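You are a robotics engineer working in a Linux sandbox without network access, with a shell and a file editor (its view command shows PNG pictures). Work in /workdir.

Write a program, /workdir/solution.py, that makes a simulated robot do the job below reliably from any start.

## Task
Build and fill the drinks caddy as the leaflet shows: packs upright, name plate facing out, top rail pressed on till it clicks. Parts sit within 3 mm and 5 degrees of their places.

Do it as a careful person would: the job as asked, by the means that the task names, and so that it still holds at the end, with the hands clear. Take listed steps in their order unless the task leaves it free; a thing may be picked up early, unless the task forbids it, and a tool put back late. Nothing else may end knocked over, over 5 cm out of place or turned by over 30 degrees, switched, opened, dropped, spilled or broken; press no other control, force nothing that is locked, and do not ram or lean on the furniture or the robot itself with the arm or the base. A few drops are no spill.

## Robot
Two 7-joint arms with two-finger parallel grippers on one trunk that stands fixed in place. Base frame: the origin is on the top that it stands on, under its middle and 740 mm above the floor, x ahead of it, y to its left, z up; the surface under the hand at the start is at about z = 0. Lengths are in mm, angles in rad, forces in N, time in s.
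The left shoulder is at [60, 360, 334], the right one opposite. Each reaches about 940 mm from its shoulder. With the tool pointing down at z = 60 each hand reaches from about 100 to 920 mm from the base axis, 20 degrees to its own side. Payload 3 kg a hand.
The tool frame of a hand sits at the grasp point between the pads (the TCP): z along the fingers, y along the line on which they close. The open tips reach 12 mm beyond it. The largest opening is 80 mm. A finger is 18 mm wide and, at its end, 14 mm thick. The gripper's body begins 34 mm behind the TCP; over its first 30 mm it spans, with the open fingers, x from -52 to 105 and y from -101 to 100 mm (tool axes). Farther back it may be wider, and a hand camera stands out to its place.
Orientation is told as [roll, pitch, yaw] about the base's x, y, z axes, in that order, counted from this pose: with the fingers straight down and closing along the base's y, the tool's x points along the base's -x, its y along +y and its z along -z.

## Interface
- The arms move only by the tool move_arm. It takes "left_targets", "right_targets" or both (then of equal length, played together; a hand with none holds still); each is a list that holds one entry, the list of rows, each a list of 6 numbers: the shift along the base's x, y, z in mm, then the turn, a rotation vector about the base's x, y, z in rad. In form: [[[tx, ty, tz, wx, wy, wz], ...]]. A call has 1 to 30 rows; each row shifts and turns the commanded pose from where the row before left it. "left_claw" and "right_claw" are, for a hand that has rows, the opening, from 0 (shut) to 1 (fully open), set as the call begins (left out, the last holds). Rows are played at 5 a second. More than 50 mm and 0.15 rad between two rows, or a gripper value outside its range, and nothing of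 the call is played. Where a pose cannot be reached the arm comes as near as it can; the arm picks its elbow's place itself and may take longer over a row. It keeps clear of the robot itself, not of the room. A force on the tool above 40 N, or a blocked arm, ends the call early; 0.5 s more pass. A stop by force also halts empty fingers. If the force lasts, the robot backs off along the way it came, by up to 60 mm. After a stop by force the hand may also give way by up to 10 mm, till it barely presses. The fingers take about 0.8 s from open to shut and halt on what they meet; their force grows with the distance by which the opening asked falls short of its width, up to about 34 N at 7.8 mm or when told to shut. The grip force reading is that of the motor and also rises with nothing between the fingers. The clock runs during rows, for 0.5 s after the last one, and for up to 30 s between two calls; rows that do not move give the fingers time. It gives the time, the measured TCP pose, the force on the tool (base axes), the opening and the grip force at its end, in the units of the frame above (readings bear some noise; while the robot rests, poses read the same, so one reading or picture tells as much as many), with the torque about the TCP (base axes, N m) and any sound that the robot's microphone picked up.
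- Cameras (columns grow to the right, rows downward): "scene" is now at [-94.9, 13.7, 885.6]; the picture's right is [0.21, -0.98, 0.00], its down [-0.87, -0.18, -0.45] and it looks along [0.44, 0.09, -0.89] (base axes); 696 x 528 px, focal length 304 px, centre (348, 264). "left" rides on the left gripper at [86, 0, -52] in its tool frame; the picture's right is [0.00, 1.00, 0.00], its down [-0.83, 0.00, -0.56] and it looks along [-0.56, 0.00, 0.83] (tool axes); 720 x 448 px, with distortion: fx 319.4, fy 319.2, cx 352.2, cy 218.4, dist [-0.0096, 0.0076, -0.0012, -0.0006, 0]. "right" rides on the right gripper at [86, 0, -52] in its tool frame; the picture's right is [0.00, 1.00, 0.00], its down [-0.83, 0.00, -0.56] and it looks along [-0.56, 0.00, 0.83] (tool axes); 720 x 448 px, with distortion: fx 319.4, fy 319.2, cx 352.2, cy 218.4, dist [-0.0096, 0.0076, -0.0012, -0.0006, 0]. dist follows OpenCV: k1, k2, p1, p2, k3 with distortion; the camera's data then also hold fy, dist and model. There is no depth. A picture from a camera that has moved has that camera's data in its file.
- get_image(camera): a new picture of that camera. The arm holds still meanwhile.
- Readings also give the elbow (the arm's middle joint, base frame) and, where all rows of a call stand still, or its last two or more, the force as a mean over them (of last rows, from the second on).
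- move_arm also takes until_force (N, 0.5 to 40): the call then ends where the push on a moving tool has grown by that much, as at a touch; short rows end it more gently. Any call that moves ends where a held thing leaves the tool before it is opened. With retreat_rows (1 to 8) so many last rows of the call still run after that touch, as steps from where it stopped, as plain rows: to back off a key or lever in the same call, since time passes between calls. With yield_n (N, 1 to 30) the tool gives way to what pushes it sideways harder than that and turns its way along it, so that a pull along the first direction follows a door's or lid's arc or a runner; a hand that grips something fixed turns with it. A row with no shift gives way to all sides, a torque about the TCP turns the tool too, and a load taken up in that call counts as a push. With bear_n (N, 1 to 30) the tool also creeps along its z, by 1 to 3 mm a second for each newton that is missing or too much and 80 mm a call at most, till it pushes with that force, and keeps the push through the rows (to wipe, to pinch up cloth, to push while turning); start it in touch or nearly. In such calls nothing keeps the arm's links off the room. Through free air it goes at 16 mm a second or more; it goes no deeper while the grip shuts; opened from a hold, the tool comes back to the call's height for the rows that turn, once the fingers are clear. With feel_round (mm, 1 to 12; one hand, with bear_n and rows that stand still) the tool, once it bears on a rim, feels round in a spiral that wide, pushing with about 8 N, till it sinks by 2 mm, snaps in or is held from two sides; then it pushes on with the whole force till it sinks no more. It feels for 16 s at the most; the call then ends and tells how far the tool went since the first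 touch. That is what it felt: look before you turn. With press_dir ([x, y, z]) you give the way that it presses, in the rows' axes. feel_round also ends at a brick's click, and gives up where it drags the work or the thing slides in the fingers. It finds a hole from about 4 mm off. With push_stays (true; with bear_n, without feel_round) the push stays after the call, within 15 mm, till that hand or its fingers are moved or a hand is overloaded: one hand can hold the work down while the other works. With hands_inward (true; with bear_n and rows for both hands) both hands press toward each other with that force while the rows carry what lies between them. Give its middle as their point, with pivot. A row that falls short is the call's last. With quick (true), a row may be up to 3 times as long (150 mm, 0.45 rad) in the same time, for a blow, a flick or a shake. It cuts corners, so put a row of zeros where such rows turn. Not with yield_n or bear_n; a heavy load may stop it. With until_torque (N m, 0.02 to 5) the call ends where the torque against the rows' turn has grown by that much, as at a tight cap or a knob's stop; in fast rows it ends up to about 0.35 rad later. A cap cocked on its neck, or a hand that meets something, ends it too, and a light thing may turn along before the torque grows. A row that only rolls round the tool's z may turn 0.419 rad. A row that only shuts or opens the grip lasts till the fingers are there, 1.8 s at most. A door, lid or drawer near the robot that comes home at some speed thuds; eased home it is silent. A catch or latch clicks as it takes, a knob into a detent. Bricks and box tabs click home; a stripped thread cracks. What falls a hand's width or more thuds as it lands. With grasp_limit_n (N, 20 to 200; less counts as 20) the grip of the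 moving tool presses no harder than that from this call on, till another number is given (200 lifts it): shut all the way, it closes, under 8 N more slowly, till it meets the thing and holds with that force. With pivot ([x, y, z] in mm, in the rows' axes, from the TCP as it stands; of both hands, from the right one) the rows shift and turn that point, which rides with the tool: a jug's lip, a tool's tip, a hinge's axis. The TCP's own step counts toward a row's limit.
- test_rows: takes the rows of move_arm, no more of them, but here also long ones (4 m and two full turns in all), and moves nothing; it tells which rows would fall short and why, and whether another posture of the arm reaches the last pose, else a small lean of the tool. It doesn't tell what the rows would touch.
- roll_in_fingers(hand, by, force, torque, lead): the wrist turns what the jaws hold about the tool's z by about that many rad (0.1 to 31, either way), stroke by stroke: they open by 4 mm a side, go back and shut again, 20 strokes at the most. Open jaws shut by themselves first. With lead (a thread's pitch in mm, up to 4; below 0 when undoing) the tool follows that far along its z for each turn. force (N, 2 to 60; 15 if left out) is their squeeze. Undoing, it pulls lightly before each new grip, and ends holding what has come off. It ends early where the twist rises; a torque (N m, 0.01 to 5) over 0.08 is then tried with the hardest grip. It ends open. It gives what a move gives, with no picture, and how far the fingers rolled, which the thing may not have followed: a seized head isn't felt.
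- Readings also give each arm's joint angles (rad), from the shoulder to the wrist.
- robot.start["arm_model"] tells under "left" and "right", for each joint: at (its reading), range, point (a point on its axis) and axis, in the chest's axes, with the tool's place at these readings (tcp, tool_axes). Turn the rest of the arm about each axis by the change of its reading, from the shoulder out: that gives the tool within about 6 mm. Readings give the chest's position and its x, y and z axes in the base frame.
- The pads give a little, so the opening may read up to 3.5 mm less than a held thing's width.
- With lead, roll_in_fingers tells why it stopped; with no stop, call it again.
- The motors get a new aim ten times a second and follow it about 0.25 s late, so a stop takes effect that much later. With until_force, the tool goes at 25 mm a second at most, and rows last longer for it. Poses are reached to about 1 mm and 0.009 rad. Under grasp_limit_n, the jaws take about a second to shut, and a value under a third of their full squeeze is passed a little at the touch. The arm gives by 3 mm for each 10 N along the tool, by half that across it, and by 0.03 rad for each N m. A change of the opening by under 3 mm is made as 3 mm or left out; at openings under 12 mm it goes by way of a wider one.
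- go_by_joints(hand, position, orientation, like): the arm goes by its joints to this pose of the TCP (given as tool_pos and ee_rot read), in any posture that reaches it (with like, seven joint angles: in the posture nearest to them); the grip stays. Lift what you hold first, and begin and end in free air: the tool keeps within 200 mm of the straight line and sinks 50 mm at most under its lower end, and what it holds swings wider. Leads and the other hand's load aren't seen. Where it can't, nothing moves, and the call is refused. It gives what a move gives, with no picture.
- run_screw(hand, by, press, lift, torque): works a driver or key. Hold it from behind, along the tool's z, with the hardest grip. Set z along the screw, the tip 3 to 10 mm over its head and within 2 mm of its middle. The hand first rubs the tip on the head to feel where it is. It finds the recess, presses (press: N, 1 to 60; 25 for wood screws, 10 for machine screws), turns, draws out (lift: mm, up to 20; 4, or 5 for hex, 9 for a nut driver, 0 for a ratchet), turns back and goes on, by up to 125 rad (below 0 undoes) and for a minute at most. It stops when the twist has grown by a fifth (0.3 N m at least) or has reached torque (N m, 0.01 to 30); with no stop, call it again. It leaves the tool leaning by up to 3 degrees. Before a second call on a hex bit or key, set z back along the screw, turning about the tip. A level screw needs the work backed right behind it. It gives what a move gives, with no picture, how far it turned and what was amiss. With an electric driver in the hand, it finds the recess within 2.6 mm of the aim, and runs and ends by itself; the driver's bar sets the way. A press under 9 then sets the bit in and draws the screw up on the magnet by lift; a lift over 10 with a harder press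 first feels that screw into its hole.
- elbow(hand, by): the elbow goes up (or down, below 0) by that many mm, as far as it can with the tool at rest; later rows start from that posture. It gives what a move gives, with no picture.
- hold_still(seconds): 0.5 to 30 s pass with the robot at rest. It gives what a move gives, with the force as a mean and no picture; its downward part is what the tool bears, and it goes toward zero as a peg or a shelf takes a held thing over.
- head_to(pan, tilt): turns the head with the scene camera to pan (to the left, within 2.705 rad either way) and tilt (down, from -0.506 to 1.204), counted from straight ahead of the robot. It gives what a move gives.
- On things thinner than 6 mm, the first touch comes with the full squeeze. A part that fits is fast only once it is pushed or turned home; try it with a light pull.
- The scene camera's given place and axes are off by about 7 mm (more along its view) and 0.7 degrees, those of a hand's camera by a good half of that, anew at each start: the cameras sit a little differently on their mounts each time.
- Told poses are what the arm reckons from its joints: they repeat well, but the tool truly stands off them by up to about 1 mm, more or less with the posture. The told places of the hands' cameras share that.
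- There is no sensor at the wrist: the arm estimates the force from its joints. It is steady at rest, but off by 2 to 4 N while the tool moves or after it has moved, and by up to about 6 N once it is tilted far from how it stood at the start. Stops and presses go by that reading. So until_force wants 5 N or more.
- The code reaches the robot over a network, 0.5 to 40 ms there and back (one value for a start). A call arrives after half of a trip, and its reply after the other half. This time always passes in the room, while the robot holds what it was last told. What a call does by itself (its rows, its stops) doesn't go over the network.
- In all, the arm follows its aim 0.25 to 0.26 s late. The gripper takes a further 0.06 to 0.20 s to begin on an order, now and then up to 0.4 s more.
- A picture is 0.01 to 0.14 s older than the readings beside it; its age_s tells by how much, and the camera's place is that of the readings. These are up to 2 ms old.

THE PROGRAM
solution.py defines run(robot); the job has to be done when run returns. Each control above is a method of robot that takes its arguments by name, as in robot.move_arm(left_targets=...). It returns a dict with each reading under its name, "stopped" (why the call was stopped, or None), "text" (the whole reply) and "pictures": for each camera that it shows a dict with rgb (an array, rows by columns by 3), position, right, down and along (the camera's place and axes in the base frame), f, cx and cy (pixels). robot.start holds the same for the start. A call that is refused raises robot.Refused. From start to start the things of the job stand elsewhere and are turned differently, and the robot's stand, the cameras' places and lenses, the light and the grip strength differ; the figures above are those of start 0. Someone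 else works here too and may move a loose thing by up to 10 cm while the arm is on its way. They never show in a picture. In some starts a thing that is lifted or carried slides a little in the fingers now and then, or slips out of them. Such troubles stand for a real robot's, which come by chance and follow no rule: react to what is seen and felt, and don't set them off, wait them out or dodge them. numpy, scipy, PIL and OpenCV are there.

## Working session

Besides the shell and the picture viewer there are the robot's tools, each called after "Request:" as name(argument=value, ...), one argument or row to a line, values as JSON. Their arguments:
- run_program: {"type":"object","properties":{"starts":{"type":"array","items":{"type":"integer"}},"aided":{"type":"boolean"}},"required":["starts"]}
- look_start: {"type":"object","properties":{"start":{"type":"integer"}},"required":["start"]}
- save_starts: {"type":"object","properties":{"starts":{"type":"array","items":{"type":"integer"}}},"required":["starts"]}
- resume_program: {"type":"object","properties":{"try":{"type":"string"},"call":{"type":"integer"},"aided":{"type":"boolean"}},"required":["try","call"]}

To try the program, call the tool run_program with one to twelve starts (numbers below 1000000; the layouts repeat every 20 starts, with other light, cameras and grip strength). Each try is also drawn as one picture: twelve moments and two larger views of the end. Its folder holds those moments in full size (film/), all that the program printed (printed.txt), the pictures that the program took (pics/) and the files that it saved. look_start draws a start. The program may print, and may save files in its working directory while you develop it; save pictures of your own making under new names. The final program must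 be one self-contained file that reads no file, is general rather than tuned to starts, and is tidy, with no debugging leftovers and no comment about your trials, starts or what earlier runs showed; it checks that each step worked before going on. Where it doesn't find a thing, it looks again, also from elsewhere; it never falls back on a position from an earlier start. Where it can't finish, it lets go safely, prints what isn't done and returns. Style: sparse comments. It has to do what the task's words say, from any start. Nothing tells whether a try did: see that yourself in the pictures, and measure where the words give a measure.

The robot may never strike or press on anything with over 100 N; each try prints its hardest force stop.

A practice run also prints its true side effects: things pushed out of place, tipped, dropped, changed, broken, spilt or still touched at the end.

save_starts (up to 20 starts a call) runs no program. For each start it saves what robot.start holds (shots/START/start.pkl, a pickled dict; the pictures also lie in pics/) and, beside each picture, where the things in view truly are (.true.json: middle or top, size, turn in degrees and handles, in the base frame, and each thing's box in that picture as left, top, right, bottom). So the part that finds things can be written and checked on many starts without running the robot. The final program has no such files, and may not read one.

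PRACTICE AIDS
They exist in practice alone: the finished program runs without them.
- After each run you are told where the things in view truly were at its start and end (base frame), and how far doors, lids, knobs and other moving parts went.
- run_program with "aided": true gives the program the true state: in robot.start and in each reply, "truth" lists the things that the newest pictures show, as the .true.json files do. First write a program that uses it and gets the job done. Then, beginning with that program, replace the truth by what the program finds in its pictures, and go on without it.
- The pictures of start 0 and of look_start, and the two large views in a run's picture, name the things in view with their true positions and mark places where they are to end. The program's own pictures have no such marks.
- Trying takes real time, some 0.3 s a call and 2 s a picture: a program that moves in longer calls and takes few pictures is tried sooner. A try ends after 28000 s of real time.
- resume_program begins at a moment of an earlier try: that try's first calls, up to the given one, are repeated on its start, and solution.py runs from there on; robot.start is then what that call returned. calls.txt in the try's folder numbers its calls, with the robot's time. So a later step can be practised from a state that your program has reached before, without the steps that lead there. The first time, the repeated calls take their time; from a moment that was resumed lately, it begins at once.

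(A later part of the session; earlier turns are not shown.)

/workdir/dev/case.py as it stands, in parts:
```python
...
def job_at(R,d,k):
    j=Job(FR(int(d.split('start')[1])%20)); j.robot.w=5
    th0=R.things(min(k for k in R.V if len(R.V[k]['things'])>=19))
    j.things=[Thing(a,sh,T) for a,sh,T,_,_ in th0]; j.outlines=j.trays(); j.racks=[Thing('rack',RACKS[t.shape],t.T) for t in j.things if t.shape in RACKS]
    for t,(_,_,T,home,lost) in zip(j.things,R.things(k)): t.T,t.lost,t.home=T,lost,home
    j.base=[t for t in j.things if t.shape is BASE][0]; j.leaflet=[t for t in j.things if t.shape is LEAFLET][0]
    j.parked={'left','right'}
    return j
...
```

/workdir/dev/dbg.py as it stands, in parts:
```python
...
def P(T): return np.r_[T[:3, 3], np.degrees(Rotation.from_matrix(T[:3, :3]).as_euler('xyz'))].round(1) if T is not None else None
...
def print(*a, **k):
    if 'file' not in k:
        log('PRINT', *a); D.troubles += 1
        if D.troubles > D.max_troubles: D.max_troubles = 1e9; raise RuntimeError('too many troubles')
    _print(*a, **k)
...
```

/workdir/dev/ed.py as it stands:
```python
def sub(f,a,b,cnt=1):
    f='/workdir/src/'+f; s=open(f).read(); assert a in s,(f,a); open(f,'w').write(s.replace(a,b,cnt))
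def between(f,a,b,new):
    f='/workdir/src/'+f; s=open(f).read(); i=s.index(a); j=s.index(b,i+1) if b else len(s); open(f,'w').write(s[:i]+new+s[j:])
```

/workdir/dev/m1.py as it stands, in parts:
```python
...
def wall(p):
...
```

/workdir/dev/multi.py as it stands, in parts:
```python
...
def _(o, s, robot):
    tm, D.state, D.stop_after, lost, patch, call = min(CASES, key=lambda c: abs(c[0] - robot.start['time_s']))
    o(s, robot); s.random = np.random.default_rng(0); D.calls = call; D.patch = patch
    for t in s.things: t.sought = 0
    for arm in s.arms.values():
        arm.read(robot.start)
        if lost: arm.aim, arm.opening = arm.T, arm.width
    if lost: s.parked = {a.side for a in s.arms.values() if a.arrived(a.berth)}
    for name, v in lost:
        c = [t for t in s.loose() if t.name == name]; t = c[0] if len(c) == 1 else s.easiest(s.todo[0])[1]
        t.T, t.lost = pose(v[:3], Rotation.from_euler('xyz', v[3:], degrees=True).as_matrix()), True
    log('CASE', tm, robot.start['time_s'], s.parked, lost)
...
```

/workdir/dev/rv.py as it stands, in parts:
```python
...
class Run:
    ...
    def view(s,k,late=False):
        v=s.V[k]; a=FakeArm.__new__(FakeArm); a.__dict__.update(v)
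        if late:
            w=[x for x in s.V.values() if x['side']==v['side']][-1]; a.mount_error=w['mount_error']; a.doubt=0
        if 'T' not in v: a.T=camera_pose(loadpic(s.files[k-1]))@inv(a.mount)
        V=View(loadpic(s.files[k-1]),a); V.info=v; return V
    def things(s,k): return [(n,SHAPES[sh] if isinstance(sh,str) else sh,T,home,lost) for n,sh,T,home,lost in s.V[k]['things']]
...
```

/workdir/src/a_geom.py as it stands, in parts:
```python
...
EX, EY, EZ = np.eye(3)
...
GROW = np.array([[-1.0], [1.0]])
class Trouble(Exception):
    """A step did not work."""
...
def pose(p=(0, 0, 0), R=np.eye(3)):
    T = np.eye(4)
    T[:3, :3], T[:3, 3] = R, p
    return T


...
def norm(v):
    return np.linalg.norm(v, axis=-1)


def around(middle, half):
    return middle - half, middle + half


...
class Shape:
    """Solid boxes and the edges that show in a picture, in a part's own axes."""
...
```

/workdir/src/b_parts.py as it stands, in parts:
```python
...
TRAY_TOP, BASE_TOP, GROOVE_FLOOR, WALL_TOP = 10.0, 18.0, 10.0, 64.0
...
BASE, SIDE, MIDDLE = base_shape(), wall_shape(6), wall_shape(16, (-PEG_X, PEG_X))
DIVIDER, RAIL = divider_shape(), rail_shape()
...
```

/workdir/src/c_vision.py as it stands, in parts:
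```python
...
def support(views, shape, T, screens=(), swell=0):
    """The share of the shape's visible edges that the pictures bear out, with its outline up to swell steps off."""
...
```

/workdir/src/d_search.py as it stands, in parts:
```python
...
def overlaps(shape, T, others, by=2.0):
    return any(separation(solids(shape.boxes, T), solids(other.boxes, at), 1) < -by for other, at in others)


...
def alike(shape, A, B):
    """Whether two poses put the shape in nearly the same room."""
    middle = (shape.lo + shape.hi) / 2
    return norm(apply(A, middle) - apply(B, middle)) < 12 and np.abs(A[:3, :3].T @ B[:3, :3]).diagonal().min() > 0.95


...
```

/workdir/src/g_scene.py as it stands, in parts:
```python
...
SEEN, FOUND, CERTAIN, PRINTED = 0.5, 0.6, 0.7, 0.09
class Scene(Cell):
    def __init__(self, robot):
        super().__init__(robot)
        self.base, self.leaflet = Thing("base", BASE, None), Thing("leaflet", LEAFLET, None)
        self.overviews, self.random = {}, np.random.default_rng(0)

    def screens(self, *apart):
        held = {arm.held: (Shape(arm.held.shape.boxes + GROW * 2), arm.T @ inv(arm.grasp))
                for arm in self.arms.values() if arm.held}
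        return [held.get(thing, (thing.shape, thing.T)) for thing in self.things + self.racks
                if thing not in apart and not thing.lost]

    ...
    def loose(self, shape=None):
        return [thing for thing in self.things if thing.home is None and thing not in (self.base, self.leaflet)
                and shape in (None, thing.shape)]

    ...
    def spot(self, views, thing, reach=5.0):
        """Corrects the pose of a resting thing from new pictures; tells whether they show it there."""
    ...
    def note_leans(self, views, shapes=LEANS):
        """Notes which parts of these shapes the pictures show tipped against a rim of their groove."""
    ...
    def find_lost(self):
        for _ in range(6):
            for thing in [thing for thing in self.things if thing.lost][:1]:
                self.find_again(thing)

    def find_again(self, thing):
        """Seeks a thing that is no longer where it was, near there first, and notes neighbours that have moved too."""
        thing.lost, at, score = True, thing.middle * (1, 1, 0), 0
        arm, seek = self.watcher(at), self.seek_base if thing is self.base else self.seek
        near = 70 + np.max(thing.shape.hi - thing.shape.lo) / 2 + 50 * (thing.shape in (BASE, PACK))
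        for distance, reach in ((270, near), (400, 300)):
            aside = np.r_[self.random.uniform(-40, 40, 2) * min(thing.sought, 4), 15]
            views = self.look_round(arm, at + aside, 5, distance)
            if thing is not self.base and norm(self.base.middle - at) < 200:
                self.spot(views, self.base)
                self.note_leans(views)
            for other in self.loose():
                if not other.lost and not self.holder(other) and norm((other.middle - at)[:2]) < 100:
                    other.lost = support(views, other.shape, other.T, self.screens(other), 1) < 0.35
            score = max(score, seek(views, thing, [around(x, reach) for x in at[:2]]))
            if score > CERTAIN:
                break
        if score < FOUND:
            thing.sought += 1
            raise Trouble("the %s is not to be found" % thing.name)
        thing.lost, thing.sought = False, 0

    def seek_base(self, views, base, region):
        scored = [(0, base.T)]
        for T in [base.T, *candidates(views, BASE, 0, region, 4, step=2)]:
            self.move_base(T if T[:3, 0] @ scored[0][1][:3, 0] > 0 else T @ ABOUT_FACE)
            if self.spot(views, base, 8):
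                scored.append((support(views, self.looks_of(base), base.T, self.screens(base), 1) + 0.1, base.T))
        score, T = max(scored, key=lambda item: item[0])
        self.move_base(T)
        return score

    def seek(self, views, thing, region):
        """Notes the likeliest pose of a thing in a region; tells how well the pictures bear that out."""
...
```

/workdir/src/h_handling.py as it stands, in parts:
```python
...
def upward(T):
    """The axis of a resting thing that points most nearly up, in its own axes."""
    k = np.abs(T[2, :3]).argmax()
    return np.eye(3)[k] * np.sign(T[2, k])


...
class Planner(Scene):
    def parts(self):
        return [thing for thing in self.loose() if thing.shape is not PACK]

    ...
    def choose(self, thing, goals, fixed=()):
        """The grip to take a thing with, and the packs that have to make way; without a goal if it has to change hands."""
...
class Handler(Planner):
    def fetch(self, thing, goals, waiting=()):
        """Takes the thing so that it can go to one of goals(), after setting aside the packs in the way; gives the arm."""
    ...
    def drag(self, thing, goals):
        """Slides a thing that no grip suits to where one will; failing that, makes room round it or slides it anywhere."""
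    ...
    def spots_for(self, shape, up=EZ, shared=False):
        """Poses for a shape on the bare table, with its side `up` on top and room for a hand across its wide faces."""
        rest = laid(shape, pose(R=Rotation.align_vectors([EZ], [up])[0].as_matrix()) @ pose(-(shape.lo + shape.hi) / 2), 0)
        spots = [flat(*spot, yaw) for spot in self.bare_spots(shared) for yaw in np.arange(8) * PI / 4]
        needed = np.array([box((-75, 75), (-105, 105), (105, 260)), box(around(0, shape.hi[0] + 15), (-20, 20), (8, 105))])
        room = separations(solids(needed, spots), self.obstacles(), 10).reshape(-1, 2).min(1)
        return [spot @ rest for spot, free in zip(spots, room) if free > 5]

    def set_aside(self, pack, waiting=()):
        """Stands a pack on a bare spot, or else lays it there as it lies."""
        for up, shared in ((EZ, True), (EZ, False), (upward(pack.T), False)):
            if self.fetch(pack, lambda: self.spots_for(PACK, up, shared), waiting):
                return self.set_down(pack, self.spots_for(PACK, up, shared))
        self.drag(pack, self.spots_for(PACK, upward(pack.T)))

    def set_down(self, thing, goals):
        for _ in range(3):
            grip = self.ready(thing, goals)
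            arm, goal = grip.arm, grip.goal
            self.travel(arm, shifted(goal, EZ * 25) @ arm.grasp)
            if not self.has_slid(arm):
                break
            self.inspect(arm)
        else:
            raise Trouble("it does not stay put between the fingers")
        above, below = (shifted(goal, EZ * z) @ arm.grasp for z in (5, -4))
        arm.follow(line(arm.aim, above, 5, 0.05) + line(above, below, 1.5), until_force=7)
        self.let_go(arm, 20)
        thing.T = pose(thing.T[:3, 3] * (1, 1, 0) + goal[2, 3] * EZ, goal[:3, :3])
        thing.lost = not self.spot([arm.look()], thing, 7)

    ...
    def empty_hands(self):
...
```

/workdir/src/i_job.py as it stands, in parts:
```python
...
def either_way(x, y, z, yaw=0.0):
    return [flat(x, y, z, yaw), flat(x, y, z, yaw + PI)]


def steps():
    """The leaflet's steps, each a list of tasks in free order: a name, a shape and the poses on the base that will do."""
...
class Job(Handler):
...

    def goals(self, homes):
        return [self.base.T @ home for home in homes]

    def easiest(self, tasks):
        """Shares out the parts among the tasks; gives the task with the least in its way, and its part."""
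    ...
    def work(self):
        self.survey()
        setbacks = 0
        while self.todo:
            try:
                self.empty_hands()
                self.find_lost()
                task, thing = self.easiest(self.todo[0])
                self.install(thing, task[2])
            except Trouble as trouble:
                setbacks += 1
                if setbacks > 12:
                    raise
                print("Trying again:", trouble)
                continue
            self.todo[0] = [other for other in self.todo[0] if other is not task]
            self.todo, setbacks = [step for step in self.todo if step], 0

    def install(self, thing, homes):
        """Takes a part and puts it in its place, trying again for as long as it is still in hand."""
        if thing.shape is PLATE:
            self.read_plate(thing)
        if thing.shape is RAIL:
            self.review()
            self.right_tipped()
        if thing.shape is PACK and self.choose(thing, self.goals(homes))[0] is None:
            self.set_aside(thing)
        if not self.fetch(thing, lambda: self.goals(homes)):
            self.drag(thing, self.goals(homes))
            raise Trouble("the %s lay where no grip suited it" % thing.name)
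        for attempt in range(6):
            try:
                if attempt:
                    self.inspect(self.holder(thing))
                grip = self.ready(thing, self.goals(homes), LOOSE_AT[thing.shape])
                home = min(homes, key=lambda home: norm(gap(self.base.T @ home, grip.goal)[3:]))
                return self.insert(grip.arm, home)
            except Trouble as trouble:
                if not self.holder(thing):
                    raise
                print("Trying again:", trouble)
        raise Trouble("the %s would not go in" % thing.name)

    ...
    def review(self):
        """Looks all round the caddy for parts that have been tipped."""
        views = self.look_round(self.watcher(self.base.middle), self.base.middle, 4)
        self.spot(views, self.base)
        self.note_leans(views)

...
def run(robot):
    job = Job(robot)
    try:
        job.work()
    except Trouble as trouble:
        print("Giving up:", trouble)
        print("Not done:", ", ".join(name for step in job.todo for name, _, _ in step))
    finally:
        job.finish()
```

```bash
cd /workdir && cat > /tmp/e.py <<'EOF'
from ed import *
G='g_scene.py'; H='h_handling.py'; J='i_job.py'
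sub(G, '''            score = max(score, seek(views, thing, [around(x, reach) for x in at[:2]]))
            if score > CERTAIN:
                break
        if score < FOUND:
            thing.sought += 1
            raise Trouble("the %s is not to be found" % thing.name)
        thing.lost, thing.sought = False, 0
''', '''            score = max(score, seek(views, thing, [around(x, reach) for x in at[:2]]))
            if score > CERTAIN:
                break
        thing.lost, thing.sought = score < FOUND, (thing.sought + 1) * (score < FOUND)
        if thing.shape in (SIDE, MIDDLE) and norm(self.base.middle - at) < 200:
            self.note_uprooted(views)
        if thing.lost:
            raise Trouble("the %s is not to be found" % thing.name)

    def note_uprooted(self, views):
        """Notes a long side that the pictures show outside its groove."""
        for side in self.things:
            if side.shape is SIDE and side.home is not None and support(views, SIDE, side.T, self.screens(side), 1) < SEEN:
                before, side.lost = side.T, True
                if self.seek(views, side, [around(x, 200) for x in before[:2, 3]]) > CERTAIN and not alike(SIDE, before, side.T):
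                    side.home = None
                side.T, side.lost = side.T if side.home is None else before, False
''')
between(J, "    def __init__(self, robot):", "    def goals(self", '''    def todo(self):
        """The steps with the tasks that no part fulfils."""
        taken = [thing.home[:3, 3] for thing in self.things if thing.home is not None]
        left = [[task for task in step if all(norm(task[2][0][:3, 3] - at) > 1 for at in taken)] for step in steps()]
        return [step for step in left if step]

''')
between(J, "        while self.todo:", "    def install(self", '''        while self.todo():
            try:
                self.empty_hands()
                self.find_lost()
                task, thing = self.easiest(self.todo()[0])
                self.install(thing, task[2])
                setbacks = 0
            except Trouble as trouble:
                setbacks += 1
                if setbacks > 12:
                    raise
                print("Trying again:", trouble)

''')
sub(J, "for step in job.todo for", "for step in job.todo() for")
sub(J, '''        if thing.shape is RAIL:
            self.review()''', '''        for wall in self.loose(MIDDLE) if thing.shape is SIDE else ():
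            if overlaps(MIDDLE, wall.T, [(Shape(BASE.boxes + GROW * 30), self.base.T)]):
                self.set_aside(wall)
        if thing.shape is RAIL:
            self.review()''')
between(H, "    def set_aside(self", "    def set_down(self", '''    def set_aside(self, thing, waiting=()):
        """Stands a thing on a bare spot, or else lays it there as it lies."""
        for up, shared in ((EZ, True), (EZ, False), (upward(thing.T), False)):
            if self.fetch(thing, lambda: self.spots_for(thing.shape, up, shared), waiting):
                return self.set_down(thing, self.spots_for(thing.shape, up, shared))
        self.drag(thing, self.spots_for(thing.shape, upward(thing.T)))

''')
sub('../dev/multi.py', "s.easiest(s.todo[0])", "s.easiest(s.todo()[0])")
EOF
PYTHONPATH=dev python3 /tmp/e.py; grep -n "todo" src/*.py dev/dry*.py dev/dbg.py
cat > /tmp/t6.py <<'EOF'
R=Run('runs/029_start125'); print(sorted(R.V))
ks=sorted(R.V)[-5:]
j=job_at(Run('runs/027_start125'),'runs/027_start125',71)
for t,(_,_,T,home,lost) in zip(j.things,R.things(ks[0])): t.T,t.lost,t.home=T,lost,home
V=[R.view(k) for k in ks]; wall=j.loose(MIDDLE)[0]; t0=time.time()
j.spot(V,j.base); j.note_leans(V); wall.T=pose([243.8,102.6,25.7],Rotation.from_euler('xyz',[82.2,.2,23.2],degrees=True).as_matrix()); wall.lost=False
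print([(t.name,round(support(V,SIDE,t.T,j.screens(t),1),2)) for t in j.things if t.shape is SIDE])
j.note_uprooted(V); print([(t.name,P(t.T),t.home is None) for t in j.things if t.shape is SIDE],time.time()-t0)
print([[t[0] for t in s] for s in j.todo()][:2])
for up,shared in ((EZ,True),(EZ,False),(upward(wall.T),False)):
    sp=j.spots_for(MIDDLE,up,shared); g,b=j.choose(wall,sp,j.parts()); print(len(sp),g and (g.arm.side,P(g.grasp),g.cost,g.goal is not None),b,time.time()-t0)
g,b=j.choose(wall,j.goals(either_way(0,0,GROOVE_FLOOR)),j.parts()); print(g and (g.arm.side,P(g.grasp),g.cost,g.goal is not None),b,time.time()-t0)
side=j.loose(SIDE)[0]
g,b=j.choose(side,j.goals(either_way(0,41,GROOVE_FLOOR)),j.parts()); print(g and (g.arm.side,P(g.grasp),g.cost,g.goal is not None),b,time.time()-t0)
EOF
dev/r.sh dev/fake.py dev/fr.py dev/rv.py dev/case.py /tmp/t6.py 2>&1
```

```text
src/i_job.py:31:    def todo(self):
src/i_job.py:62:        while self.todo():
src/i_job.py:66:                task, thing = self.easiest(self.todo()[0])
src/i_job.py:326:        print("Not done:", ", ".join(name for step in job.todo() for name, _, _ in step))
[1, 2, 3, 4, 5, 6, 7, 8, 9, 10, 11, 12, 13, 14, 15]
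[('long side', np.float64(0.77)), ('long side', np.float64(0.24))]
[('long side', array([217.2, 128.1,  10.3,  12.2,  -0. ,  22.5]), False), ('long side', array([ 247.4,   54.2,   21.6,  -91. ,   -0. , -157.7]), True)] 54.19232249259949
[['long side'], ['middle wall']]
Traceback (most recent call last):
  File "/tmp/_r20760.py", line 2467, in <module>
    sp=j.spots_for(MIDDLE,up,shared); g,b=j.choose(wall,sp,j.parts()); print(len(sp),g and (g.arm.side,P(g.grasp),g.cost,g.goal is not None),b,time.time()-t0)
  File "/tmp/_r20760.py", line 1985, in spots_for
    room = separations(solids(needed, spots), self.obstacles(), 10).reshape(-1, 2).min(1)
           ~~~~~~~~~~~^^^^^^^^^^^^^^^^^^^^^^^^^^^^^^^^^^^^^^^^^^^^^
  File "/tmp/_r20760.py", line 124, in separations
    local = (first[:, :3] @ axes.reshape(3, -1)).reshape(len(first), 3, -1) - (second.T[:3, None] * axes).sum(0)
            ~~~~~~~~~~~~~~~~~~~~~~~~~~~~~~~~~~~~~~~~~~~~^^^^^^^^^^^^^^^^^^^
ValueError: cannot reshape array of size 0 into shape (0,3,newaxis)
```

```bash
cd /workdir && wc -l src/*.py && cat src/a_geom.py src/b_parts.py
```

```text
   182 src/a_geom.py
   226 src/b_parts.py
   227 src/c_vision.py
   307 src/d_search.py
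   191 src/e_arm.py
   177 src/f_cell.py
   283 src/g_scene.py
   439 src/h_handling.py
   328 src/i_job.py
  2360 total
"""Builds and fills the drinks caddy: name plate, walls, dividers, packs, top rail."""
import copy
import functools
import itertools
from collections import namedtuple

import cv2
import numpy as np
from scipy.optimize import linear_sum_assignment
from scipy.sparse.csgraph import dijkstra
from scipy.spatial.transform import Rotation

PI = np.pi
EX, EY, EZ = np.eye(3)
CORNERS = np.array(list(itertools.product((-1.0, 1.0), repeat=3)))
GROW = np.array([[-1.0], [1.0]])


class Trouble(Exception):
    """A step did not work."""


# ---------------------------------------------------------------- geometry

def rot(vector):
    return cv2.Rodrigues(np.asarray(vector, float))[0]


def rotvec(matrix):
    return Rotation.from_matrix(matrix).as_rotvec()


def pose(p=(0, 0, 0), R=np.eye(3)):
    T = np.eye(4)
    T[:3, :3], T[:3, 3] = R, p
    return T


def flat(x, y, z, yaw=0.0):
    return pose((x, y, z), rot(EZ * yaw))


def inv(T):
    return pose(-T[:3, :3].T @ T[:3, 3], T[:3, :3].T)


def apply(T, points):
    return np.asarray(points) @ T[:3, :3].T + T[:3, 3]


def shifted(T, by):
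    return pose(T[:3, 3] + by, T[:3, :3])


def nudged(T, twist):
    """T shifted and turned about its own origin, in outer axes."""
    return pose(T[:3, 3] + twist[:3], rot(twist[3:]) @ T[:3, :3])


def twisted(poses, twists):
    """As nudged, for many twists at once."""
    moved = np.broadcast_to(poses, twists.shape[:-1] + (4, 4)).copy()
    turns = Rotation.from_rotvec(twists[..., 3:].reshape(-1, 3)).as_matrix().reshape(twists.shape[:-1] + (3, 3))
    moved[..., :3, :3], moved[..., :3, 3] = turns @ moved[..., :3, :3], moved[..., :3, 3] + twists[..., :3]
    return moved


def gap(A, B):
    """The twist that takes A to B."""
    return np.r_[B[:3, 3] - A[:3, 3], rotvec(B[:3, :3] @ A[:3, :3].T)]


def line(A, B, step=45.0, turn=0.13):
    """Evenly spaced poses after A, up to B."""
    twist = gap(A, B)
    count = max(1, int(np.ceil(max(norm(twist[:3]) / step, norm(twist[3:]) / turn))))
    return [nudged(A, twist * (k + 1) / count) for k in range(count)]


def yaw_of(T):
    return np.arctan2(T[1, 0], T[0, 0])


def upright(T):
    return flat(*T[:3, 3], yaw_of(T))


def wrap(angle):
    return (angle + PI) % (2 * PI) - PI


def norm(v):
    return np.linalg.norm(v, axis=-1)


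def around(middle, half):
    return middle - half, middle + half


def box(x, y, z):
    return np.array([x, y, z], float).T


def hidden(eye, points, boxes):
    """Whether a box lies between the eye and each point."""
    ray = (points - eye)[:, None, :]
    ray = np.where(np.abs(ray) < 1e-9, 1e-9, ray)
    a, b = (boxes[:, 0] - eye) / ray, (boxes[:, 1] - eye) / ray
    enter, leave = np.minimum(a, b).max(-1), np.maximum(a, b).min(-1)
    return ((enter < leave) & (leave > 0) & (enter < 1)).any(-1)


def solids(boxes, poses):
    """The boxes at each pose, as rows of middle, half sizes and axes."""
    poses = np.reshape(poses, (-1, 4, 4))
    middle = boxes.mean(1) @ poses[:, :3, :3].transpose(0, 2, 1) + poses[:, None, :3, 3]
    half = np.tile((boxes[:, 1] - boxes[:, 0]) / 2, (len(poses), 1))
    return np.c_[middle.reshape(-1, 3), half, np.repeat(poses[:, :3, :3].reshape(-1, 9), len(boxes), 0)]


def separations(first, second, cap):
    """For each solid of the first set, its least gap to the second (below 0: overlap), or cap if that is less."""
    axes = second[:, 6:].T.reshape(3, 3, -1)
    local = (first[:, :3] @ axes.reshape(3, -1)).reshape(len(first), 3, -1) - (second.T[:3, None] * axes).sum(0)
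    i, j = np.nonzero((np.abs(local) - second.T[3:6]).max(1) < cap + norm(first[:, None, 3:6]))
    a, b = first.T.take(i, 1), second.T.take(j, 1)
    own = a[6:].reshape(3, 3, -1)
    C, t = np.einsum("kim,kjm->ijm", own, b[6:].reshape(3, 3, -1)), (own * (b[:3] - a[:3])[:, None]).sum(0)[:, None]
    A, ha, hb = np.abs(C), a[3:6, None], b[None, 3:6]
    faces = np.maximum(np.abs(t[:, 0]) - ha[:, 0] - (A * hb).sum(1), np.abs((C * t).sum(0)) - hb[0] - (A * ha).sum(0)).max(0)
    i, faces, C, t, A, ha, hb = (column.compress(faces < cap, -1) for column in (i, faces, C, t, A, ha, hb))
    p, q = [1, 2, 0], [2, 0, 1]
    crossed = np.abs(t[q] * C[p] - t[p] * C[q]) - ha[p] * A[q] - ha[q] * A[p] - hb[:, p] * A[:, q] - hb[:, q] * A[:, p]
    crossed = np.where(A < 0.999, crossed / np.sqrt(np.maximum(1 - C ** 2, 1e-6)), -np.inf)
    least = np.full(len(first), float(cap))
    np.minimum.at(least, i, np.maximum(faces, crossed.max((0, 1))))
    return least


def separation(first, second, cap=60.0):
    return separations(first, second, cap).min()


class Shape:
    """Solid boxes and the edges that show in a picture, in a part's own axes."""

    def __init__(self, boxes):
        self.boxes = np.array(boxes, float)
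        self.lo, self.hi = self.boxes[:, 0].min(0), self.boxes[:, 1].max(0)
        self.edges, self.posts = np.zeros((0, 13)), []

    def edge(self, a, b, face, other, bright=0):
        """An edge between two faces; bright is 1 where `face` is the brighter side, -1 where darker."""
        a, b = np.array(a, float), np.array(b, float)
        cuts = np.linspace(a, b, int(np.ceil(norm(b - a) / 12)) + 1)
        rows = [np.r_[p, q, face, other, bright] for p, q in zip(cuts, cuts[1:])]
        self.edges = np.vstack([self.edges, rows])

    def rim(self, x, y, z, up=1, hole=False, bright=0, trim=0.8):
        """The four edges round a level rectangle."""
        out = -1 if hole else 1
        for i, s in enumerate((-out, out)):
            self.edge((x[0] + trim, y[i], z), (x[1] - trim, y[i], z), up * EZ, s * EY, bright)
            self.edge((x[i], y[0] + trim, z), (x[i], y[1] - trim, z), up * EZ, s * EX, bright)

    def uprights(self, x, y, z, notch=False):
        for (i, sx), (j, sy) in itertools.product(enumerate((-1, 1)), repeat=2):
            self.edge((x[i], y[j], z[0]), (x[i], y[j], z[1]), sy * EY, (-sx if notch else sx) * EX)

    def outline(self, eye):
        """The edges, and the flanks of the dark round posts as seen from eye."""
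        rows = [self.edges]
        for x, radius, z0, z1 in self.posts:
            toward = np.r_[eye[0] - x, eye[1], 0]
            near = min(radius / norm(toward), 0.9)
            toward /= norm(toward)
            cuts = np.linspace(z0, z1, int((z1 - z0) / 12) + 2)
            for side in (-1, 1):
                out = toward * near + side * np.cross(EZ, toward) * np.sqrt(1 - near ** 2)
                p = x * EX + radius * out
                rows.append([np.r_[p + a * EZ, p + b * EZ, toward, out, -1] for a, b in zip(cuts, cuts[1:])])
        return np.vstack(rows)


# ---------------------------------------------------------------- parts (mm; x along the part, z up from its foot)

TRAY_TOP, BASE_TOP, GROOVE_FLOOR, WALL_TOP = 10.0, 18.0, 10.0, 64.0
GROOVE_DEPTH = BASE_TOP - GROOVE_FLOOR
FLOORS = (0, TRAY_TOP, 18.5)  # the table, a tray, a rack or the base
SIDE_Y, PLATE_Y, ROW_Y = 41.0, -61.0, 23.0
NOTCH_X = (-112.0, -56.0, 0.0, 56.0, 112.0)
CELL_X = (-84.0, -28.0, 28.0, 84.0)
PEG_X, PEG_HEIGHT, NOTCH_DEPTH, NOTCH_HALF, BEVEL = 84.0, 14.0, 23.2, 3.6, 1.5
BACK_ROW = ("berry", "coffee", "chai", "malt")
FRONT_ROW = ("orange", "cocoa", "lemon", "mint")
TINTS = {"berry": (0.34, 0.26), "coffee": (0.10, -0.17), "chai": (0.81, -0.23), "malt": (-0.20, 0.25),
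         "orange": (0.49, -0.87), "cocoa": (0.41, -0.37), "lemon": (0.17, -1.14), "mint": (-0.29, -0.47)}


def slot_shape():
    shape = Shape([box((-138, 138), (-70, 70), (0, BASE_TOP))])
    shape.rim(around(0, 45.5), around(PLATE_Y, 2.65), BASE_TOP, hole=True, bright=1)
    return shape


def base_shape():
    shape = slot_shape()
    shape.rim((-138, 138), (-70, 70), BASE_TOP)
    for y, half in ((-SIDE_Y, 3.75), (0, 8.75), (SIDE_Y, 3.75)):
        shape.rim(around(0, 127.75), around(y, half), BASE_TOP, hole=True, bright=1)
    return shape


def leaflet_shape():
    shape = Shape([box((-210, 210), (0, 4), (0, 297))])
    for side in (-1, 1):
        shape.edge((210 * side, 0, 3), (210 * side, 0, 294), -EY, side * EX, bright=1)
    shape.edge((-208, 0, 297), (208, 0, 297), -EY, EZ, bright=1)
    shape.edge((-208, 0, 0), (208, 0, 0), -EY, -EZ)
    return shape


def block_shape(length, thickness, height):
    x, y = around(0, length / 2), around(0, thickness / 2)
    shape = Shape([box(x, y, (0, height))])
    shape.rim(x, y, height)
    shape.rim(x, y, 0, up=-1)
    shape.uprights(x, y, (1, height - 1))
    return shape


def wall_shape(thickness, pegs=()):
    y, top = around(0, thickness / 2), WALL_TOP - GROOVE_FLOOR
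    floor = top - NOTCH_DEPTH
    ends = [-127] + [x + s * NOTCH_HALF for x in NOTCH_X for s in (-1, 1)] + [127]
    teeth = list(zip(ends[::2], ends[1::2]))
    shape = Shape([box((-127, 127), y, (0, floor))] + [box(x, y, (floor, top)) for x in teeth]
                  + [box(around(x, 4), (-4, 4), (top, top + PEG_HEIGHT)) for x in pegs])
    for x in teeth:
        shape.rim(np.where(np.abs(x) < 127, x + np.array([BEVEL, -BEVEL]), x), y, top)
    for x in NOTCH_X:
        for s in (-1, 1):
            lip = x + s * NOTCH_HALF
            shape.edge((lip, y[0] + 0.8, top - BEVEL), (lip, y[1] - 0.8, top - BEVEL), (EZ - s * EX) / np.sqrt(2), -s * EX)
        shape.uprights(around(x, NOTCH_HALF), y, (floor + 1, top - 2), notch=True)
        for side in y:
            shape.edge((x - 3, side, floor), (x + 3, side, floor), EZ, np.sign(side) * EY)
    shape.uprights((-127, 127), y, (1, top - 2))
    shape.rim((-127, 127), y, 0, up=-1)
    shape.posts = [(x, 3.95, top + 2, top + PEG_HEIGHT - 2) for x in pegs]
    return shape


def divider_shape():
    y, top = (-3, 3), WALL_TOP - BASE_TOP
    notches = [around(-SIDE_Y, NOTCH_HALF), around(0, 5 + NOTCH_HALF), around(SIDE_Y, NOTCH_HALF)]
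    ends = [-53, *np.ravel(notches), 53]
    shape = Shape([box((-53, 53), y, (NOTCH_DEPTH, top))]
                  + [box(x, y, (0, NOTCH_DEPTH)) for x in zip(ends[::2], ends[1::2])])
    bevelled = around(0, 52.85), around(0, 2.85)
    shape.rim(*bevelled, top - 0.15)
    shape.uprights(*bevelled, (1, top - 1))
    for side in (-1, 1):
        shape.edge((52.85 * side, -2.2, 0.15), (52.85 * side, 2.2, 0.15), side * EX, -EZ)
        for left, right in zip(ends[::2], ends[1::2]):
            shape.edge((left + 2, 2.85 * side, 0.15), (right - 2, 2.85 * side, 0.15), side * EY, -EZ)
    for x in notches:
        shape.uprights(x, y, (2.5, NOTCH_DEPTH - 1), notch=True)
        for side in y:
            shape.edge((x[0] + 1, side, NOTCH_DEPTH), (x[1] - 1, side, NOTCH_DEPTH), -EZ, np.sign(side) * EY)
    return shape


def rail_shape():
    x, y, z = around(0, 93.4), around(0, 7.6), (58.0, 72.4)
    shape = Shape([box(x, y, z)] + [box(around(s * PEG_X, 6), (-6, 6), (0, z[0])) for s in (-1, 1)])
    shape.rim(x, y, z[1], trim=2)
    shape.rim(x, y, z[0], up=-1, trim=2)
    shape.uprights(x, y, (z[0] + 2, z[1] - 2))
    for s in (-1, 1):
        shape.posts.append((s * PEG_X, 7.9, 3, z[0] - 3))
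        for angle in np.arange(8) * PI / 4:
            out = rot(EZ * angle) @ EX
            middle, half = s * PEG_X * EX + 7.7 * out, 2.2 * np.cross(EZ, out)
            shape.edge(middle - half, middle + half, -EZ, out)
    return shape


def rack_shape(part):
    """The two ridges between which a thin part stands on its tray."""
    x, ys = around(0, 0.7 * part.hi[0]), [around(side * (part.hi[1] + 3), 2) for side in (-1, 1)]
    shape = Shape([box(x, y, (0, 9)) for y in ys])
    for y in ys:
        shape.rim(x, y, 9)
        shape.rim(x, y, 0, up=-1)
    return shape


def racked_shape(part):
    """A part as it shows on its tray, with its foot behind the rack if it has one."""
    racked = copy.copy(part)
    racked.boxes = np.vstack([part.boxes, *([RACKS[part].boxes] if part in RACKS else [])])
    return racked


def built_shape(parts):
    """The base with the edges of the given (shape, pose) parts added, and without the rims that they fill."""
    built = Shape(BASE.boxes)
    built.edges = BASE.edges
    for shape, T in parts:
        local = apply(inv(T), (built.edges[:, :3] + built.edges[:, 3:6]) / 2)
        covered = ((local > shape.lo - 1.5) & (local < shape.hi + 1.5)).all(1) & (built.edges[:, 12] > 0)
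        e = shape.edges
        added = np.c_[apply(T, e[:, :3]), apply(T, e[:, 3:6]), e[:, 6:9] @ T[:3, :3].T, e[:, 9:12] @ T[:3, :3].T, e[:, 12]]
        built.edges = np.vstack([built.edges[~covered], added])
    return built


BASE, SIDE, MIDDLE = base_shape(), wall_shape(6), wall_shape(16, (-PEG_X, PEG_X))
DIVIDER, RAIL = divider_shape(), rail_shape()
PLATE, PACK, SLOT, LEAFLET = block_shape(90, 4.2, 34), block_shape(45.3, 25.3, 82), slot_shape(), leaflet_shape()
RACKS = {part: rack_shape(part) for part in (SIDE, DIVIDER, PLATE)}
LEANS = {SIDE: 0.2, PLATE: 0.14}  # how far these can tip in their grooves
BODY_HEIGHTS = {MIDDLE: (0, WALL_TOP - GROOVE_FLOOR), RAIL: RAIL.boxes[0, :, 2]}
TRAY = Shape([box(around(0, 135.5), around(0, 140.5), (0, TRAY_TOP))])
STANDING = (np.eye(3),)
PACK_RESTS, PART_RESTS = (STANDING + (rot(EX * PI / 2), rot(turn * PI / 2)) for turn in (EY, -EX))
ABOUT_FACE = flat(0, 0, 0, PI)
LEAFLET_LEAN, LEAFLET_X = np.radians(30), 492.0

# The hand in the tool's axes: palm, body, camera, the box opposite it, flange, round wrist.
HAND = np.array([box((-20, 20), (-101, 101), (-58, -34)), box((-31, 31), (-103, 103), (-105, -58)),
                 box((20, 106), (-18, 18), (-95, -36)), box((-53, -20), (-20, 20), (-90, -45)),
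                 box((-52, 52), (-52, 52), (-165, -105)),
                 *(box(around(0, x), around(0, y), (-290, -165)) for x, y in ((70, 36), (57, 57), (36, 70)))])
# The room that the hand's camera needs to see what is held.
LENS = np.array([box((70, 100), (-10, 10), (-60, -30))])

# The room: table, back wall, shelf, the robot's camera mast with its foot, and its two round columns.
ROOM = np.array([box((-200, 900), (-1200, 1200), (-100, 0)), box((728, 900), (-1200, 1200), (0, 900)),
                 box((425, 900), (-1200, 1200), (640, 900)),
                 box((-120, 12), (-18, 18), (0, 900)), box((-120, 69), (-27, 27), (0, 104)), box((-60, 60), (-55, 55), (0, 60)),
                 *(box((-100, x), around(y, half), (0, 400)) for y in (-360, 360) for x, half in ((135, 35), (120, 62), (98, 80)))])


def body_of(shape):
    """The corners of a part's main block, without pegs and posts."""
    lo, hi = shape.lo.copy(), shape.hi.copy()
    lo[2], hi[2] = BODY_HEIGHTS.get(shape, (lo[2], hi[2]))
    return lo, hi


def head_down(shape):
    return pose((0, 0, shape.hi[2]), rot(EY * PI))


def finger_boxes(width):
    """Both fingers in the tool's axes, as stacked boxes."""
    steps = ((12, 2, 0, 15), (2, -7, 0, 18), (-7, -20, 7, 23), (-20, -40, 10, 27))
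    return np.array([box((-10, 10), sorted((s * (width / 2 + inner), s * (width / 2 + outer))), (z1, z0))
                     for s in (-1, 1) for z0, z1, inner, outer in steps])


def pads_shape(width):
    """The edges of the dark pads that the hand's camera sees, in the tool's axes."""
    shape, w = Shape([box((0, 1), (0, 1), (-200, -199))]), width / 2
    for s in (-1, 1):
        shape.edge((8.25, s * (w + 1), 9.2), (8.25, s * (w + 7), 9.2), EX, EZ, -1)
        shape.edge((-8.25, s * (w + 1), -6.4), (-8.25, s * (w + 6), -6.4), -EZ, -EX, -1)
        shape.edge((8.25, s * (w + 9.45), -4.5), (8.25, s * (w + 9.45), 7), EX, s * EY, -1)
        shape.edge((6, s * (w + 7.93), -6.4), (-6, s * (w + 7.93), -6.4), -EZ, s * EY, -1)
    return shape


def hand(poses, width):
    return solids(np.vstack([HAND, finger_boxes(width)]), poses)


def laid(shape, T, floor):
    """T turned about the shape's middle till a face lies level, and set on the floor height."""
    middle, k = (shape.lo + shape.hi) / 2, np.abs(T[2, :3]).argmax()
    R = Rotation.align_vectors([EZ], [T[:3, k] * np.sign(T[2, k])])[0].as_matrix() @ T[:3, :3]
    return pose(np.r_[apply(T, middle)[:2], floor + (shape.hi - middle)[k]], R) @ pose(-middle)


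def levelled(shape, T):
    """T laid exactly on the floor that it nearly rests on, if there is one."""
    rests = [laid(shape, T, floor) for floor in FLOORS]
    return next((rest for rest in rests if norm(gap(T, rest)[:3]) < 2.5 and norm(gap(T, rest)[3:]) < 0.03), T)


class Thing:
    def __init__(self, name, shape, T):
        self.name, self.shape, self.T = name, shape, T
        self.home, self.lost, self.missed, self.sought = None, False, [], 0

    @property
    def middle(self):
        return apply(self.T, (self.shape.lo + self.shape.hi) / 2)

    @property
    def tipped(self):
        return self.home is not None and abs(self.home[2, 1]) > 0.01

    @property
    def boxes(self):
        """The room that it claims. A pack in its cell yields a little to a finger's back."""
        return self.shape.boxes - GROW * EY * 4.4 * (self.shape is PACK and self.home is not None)
```

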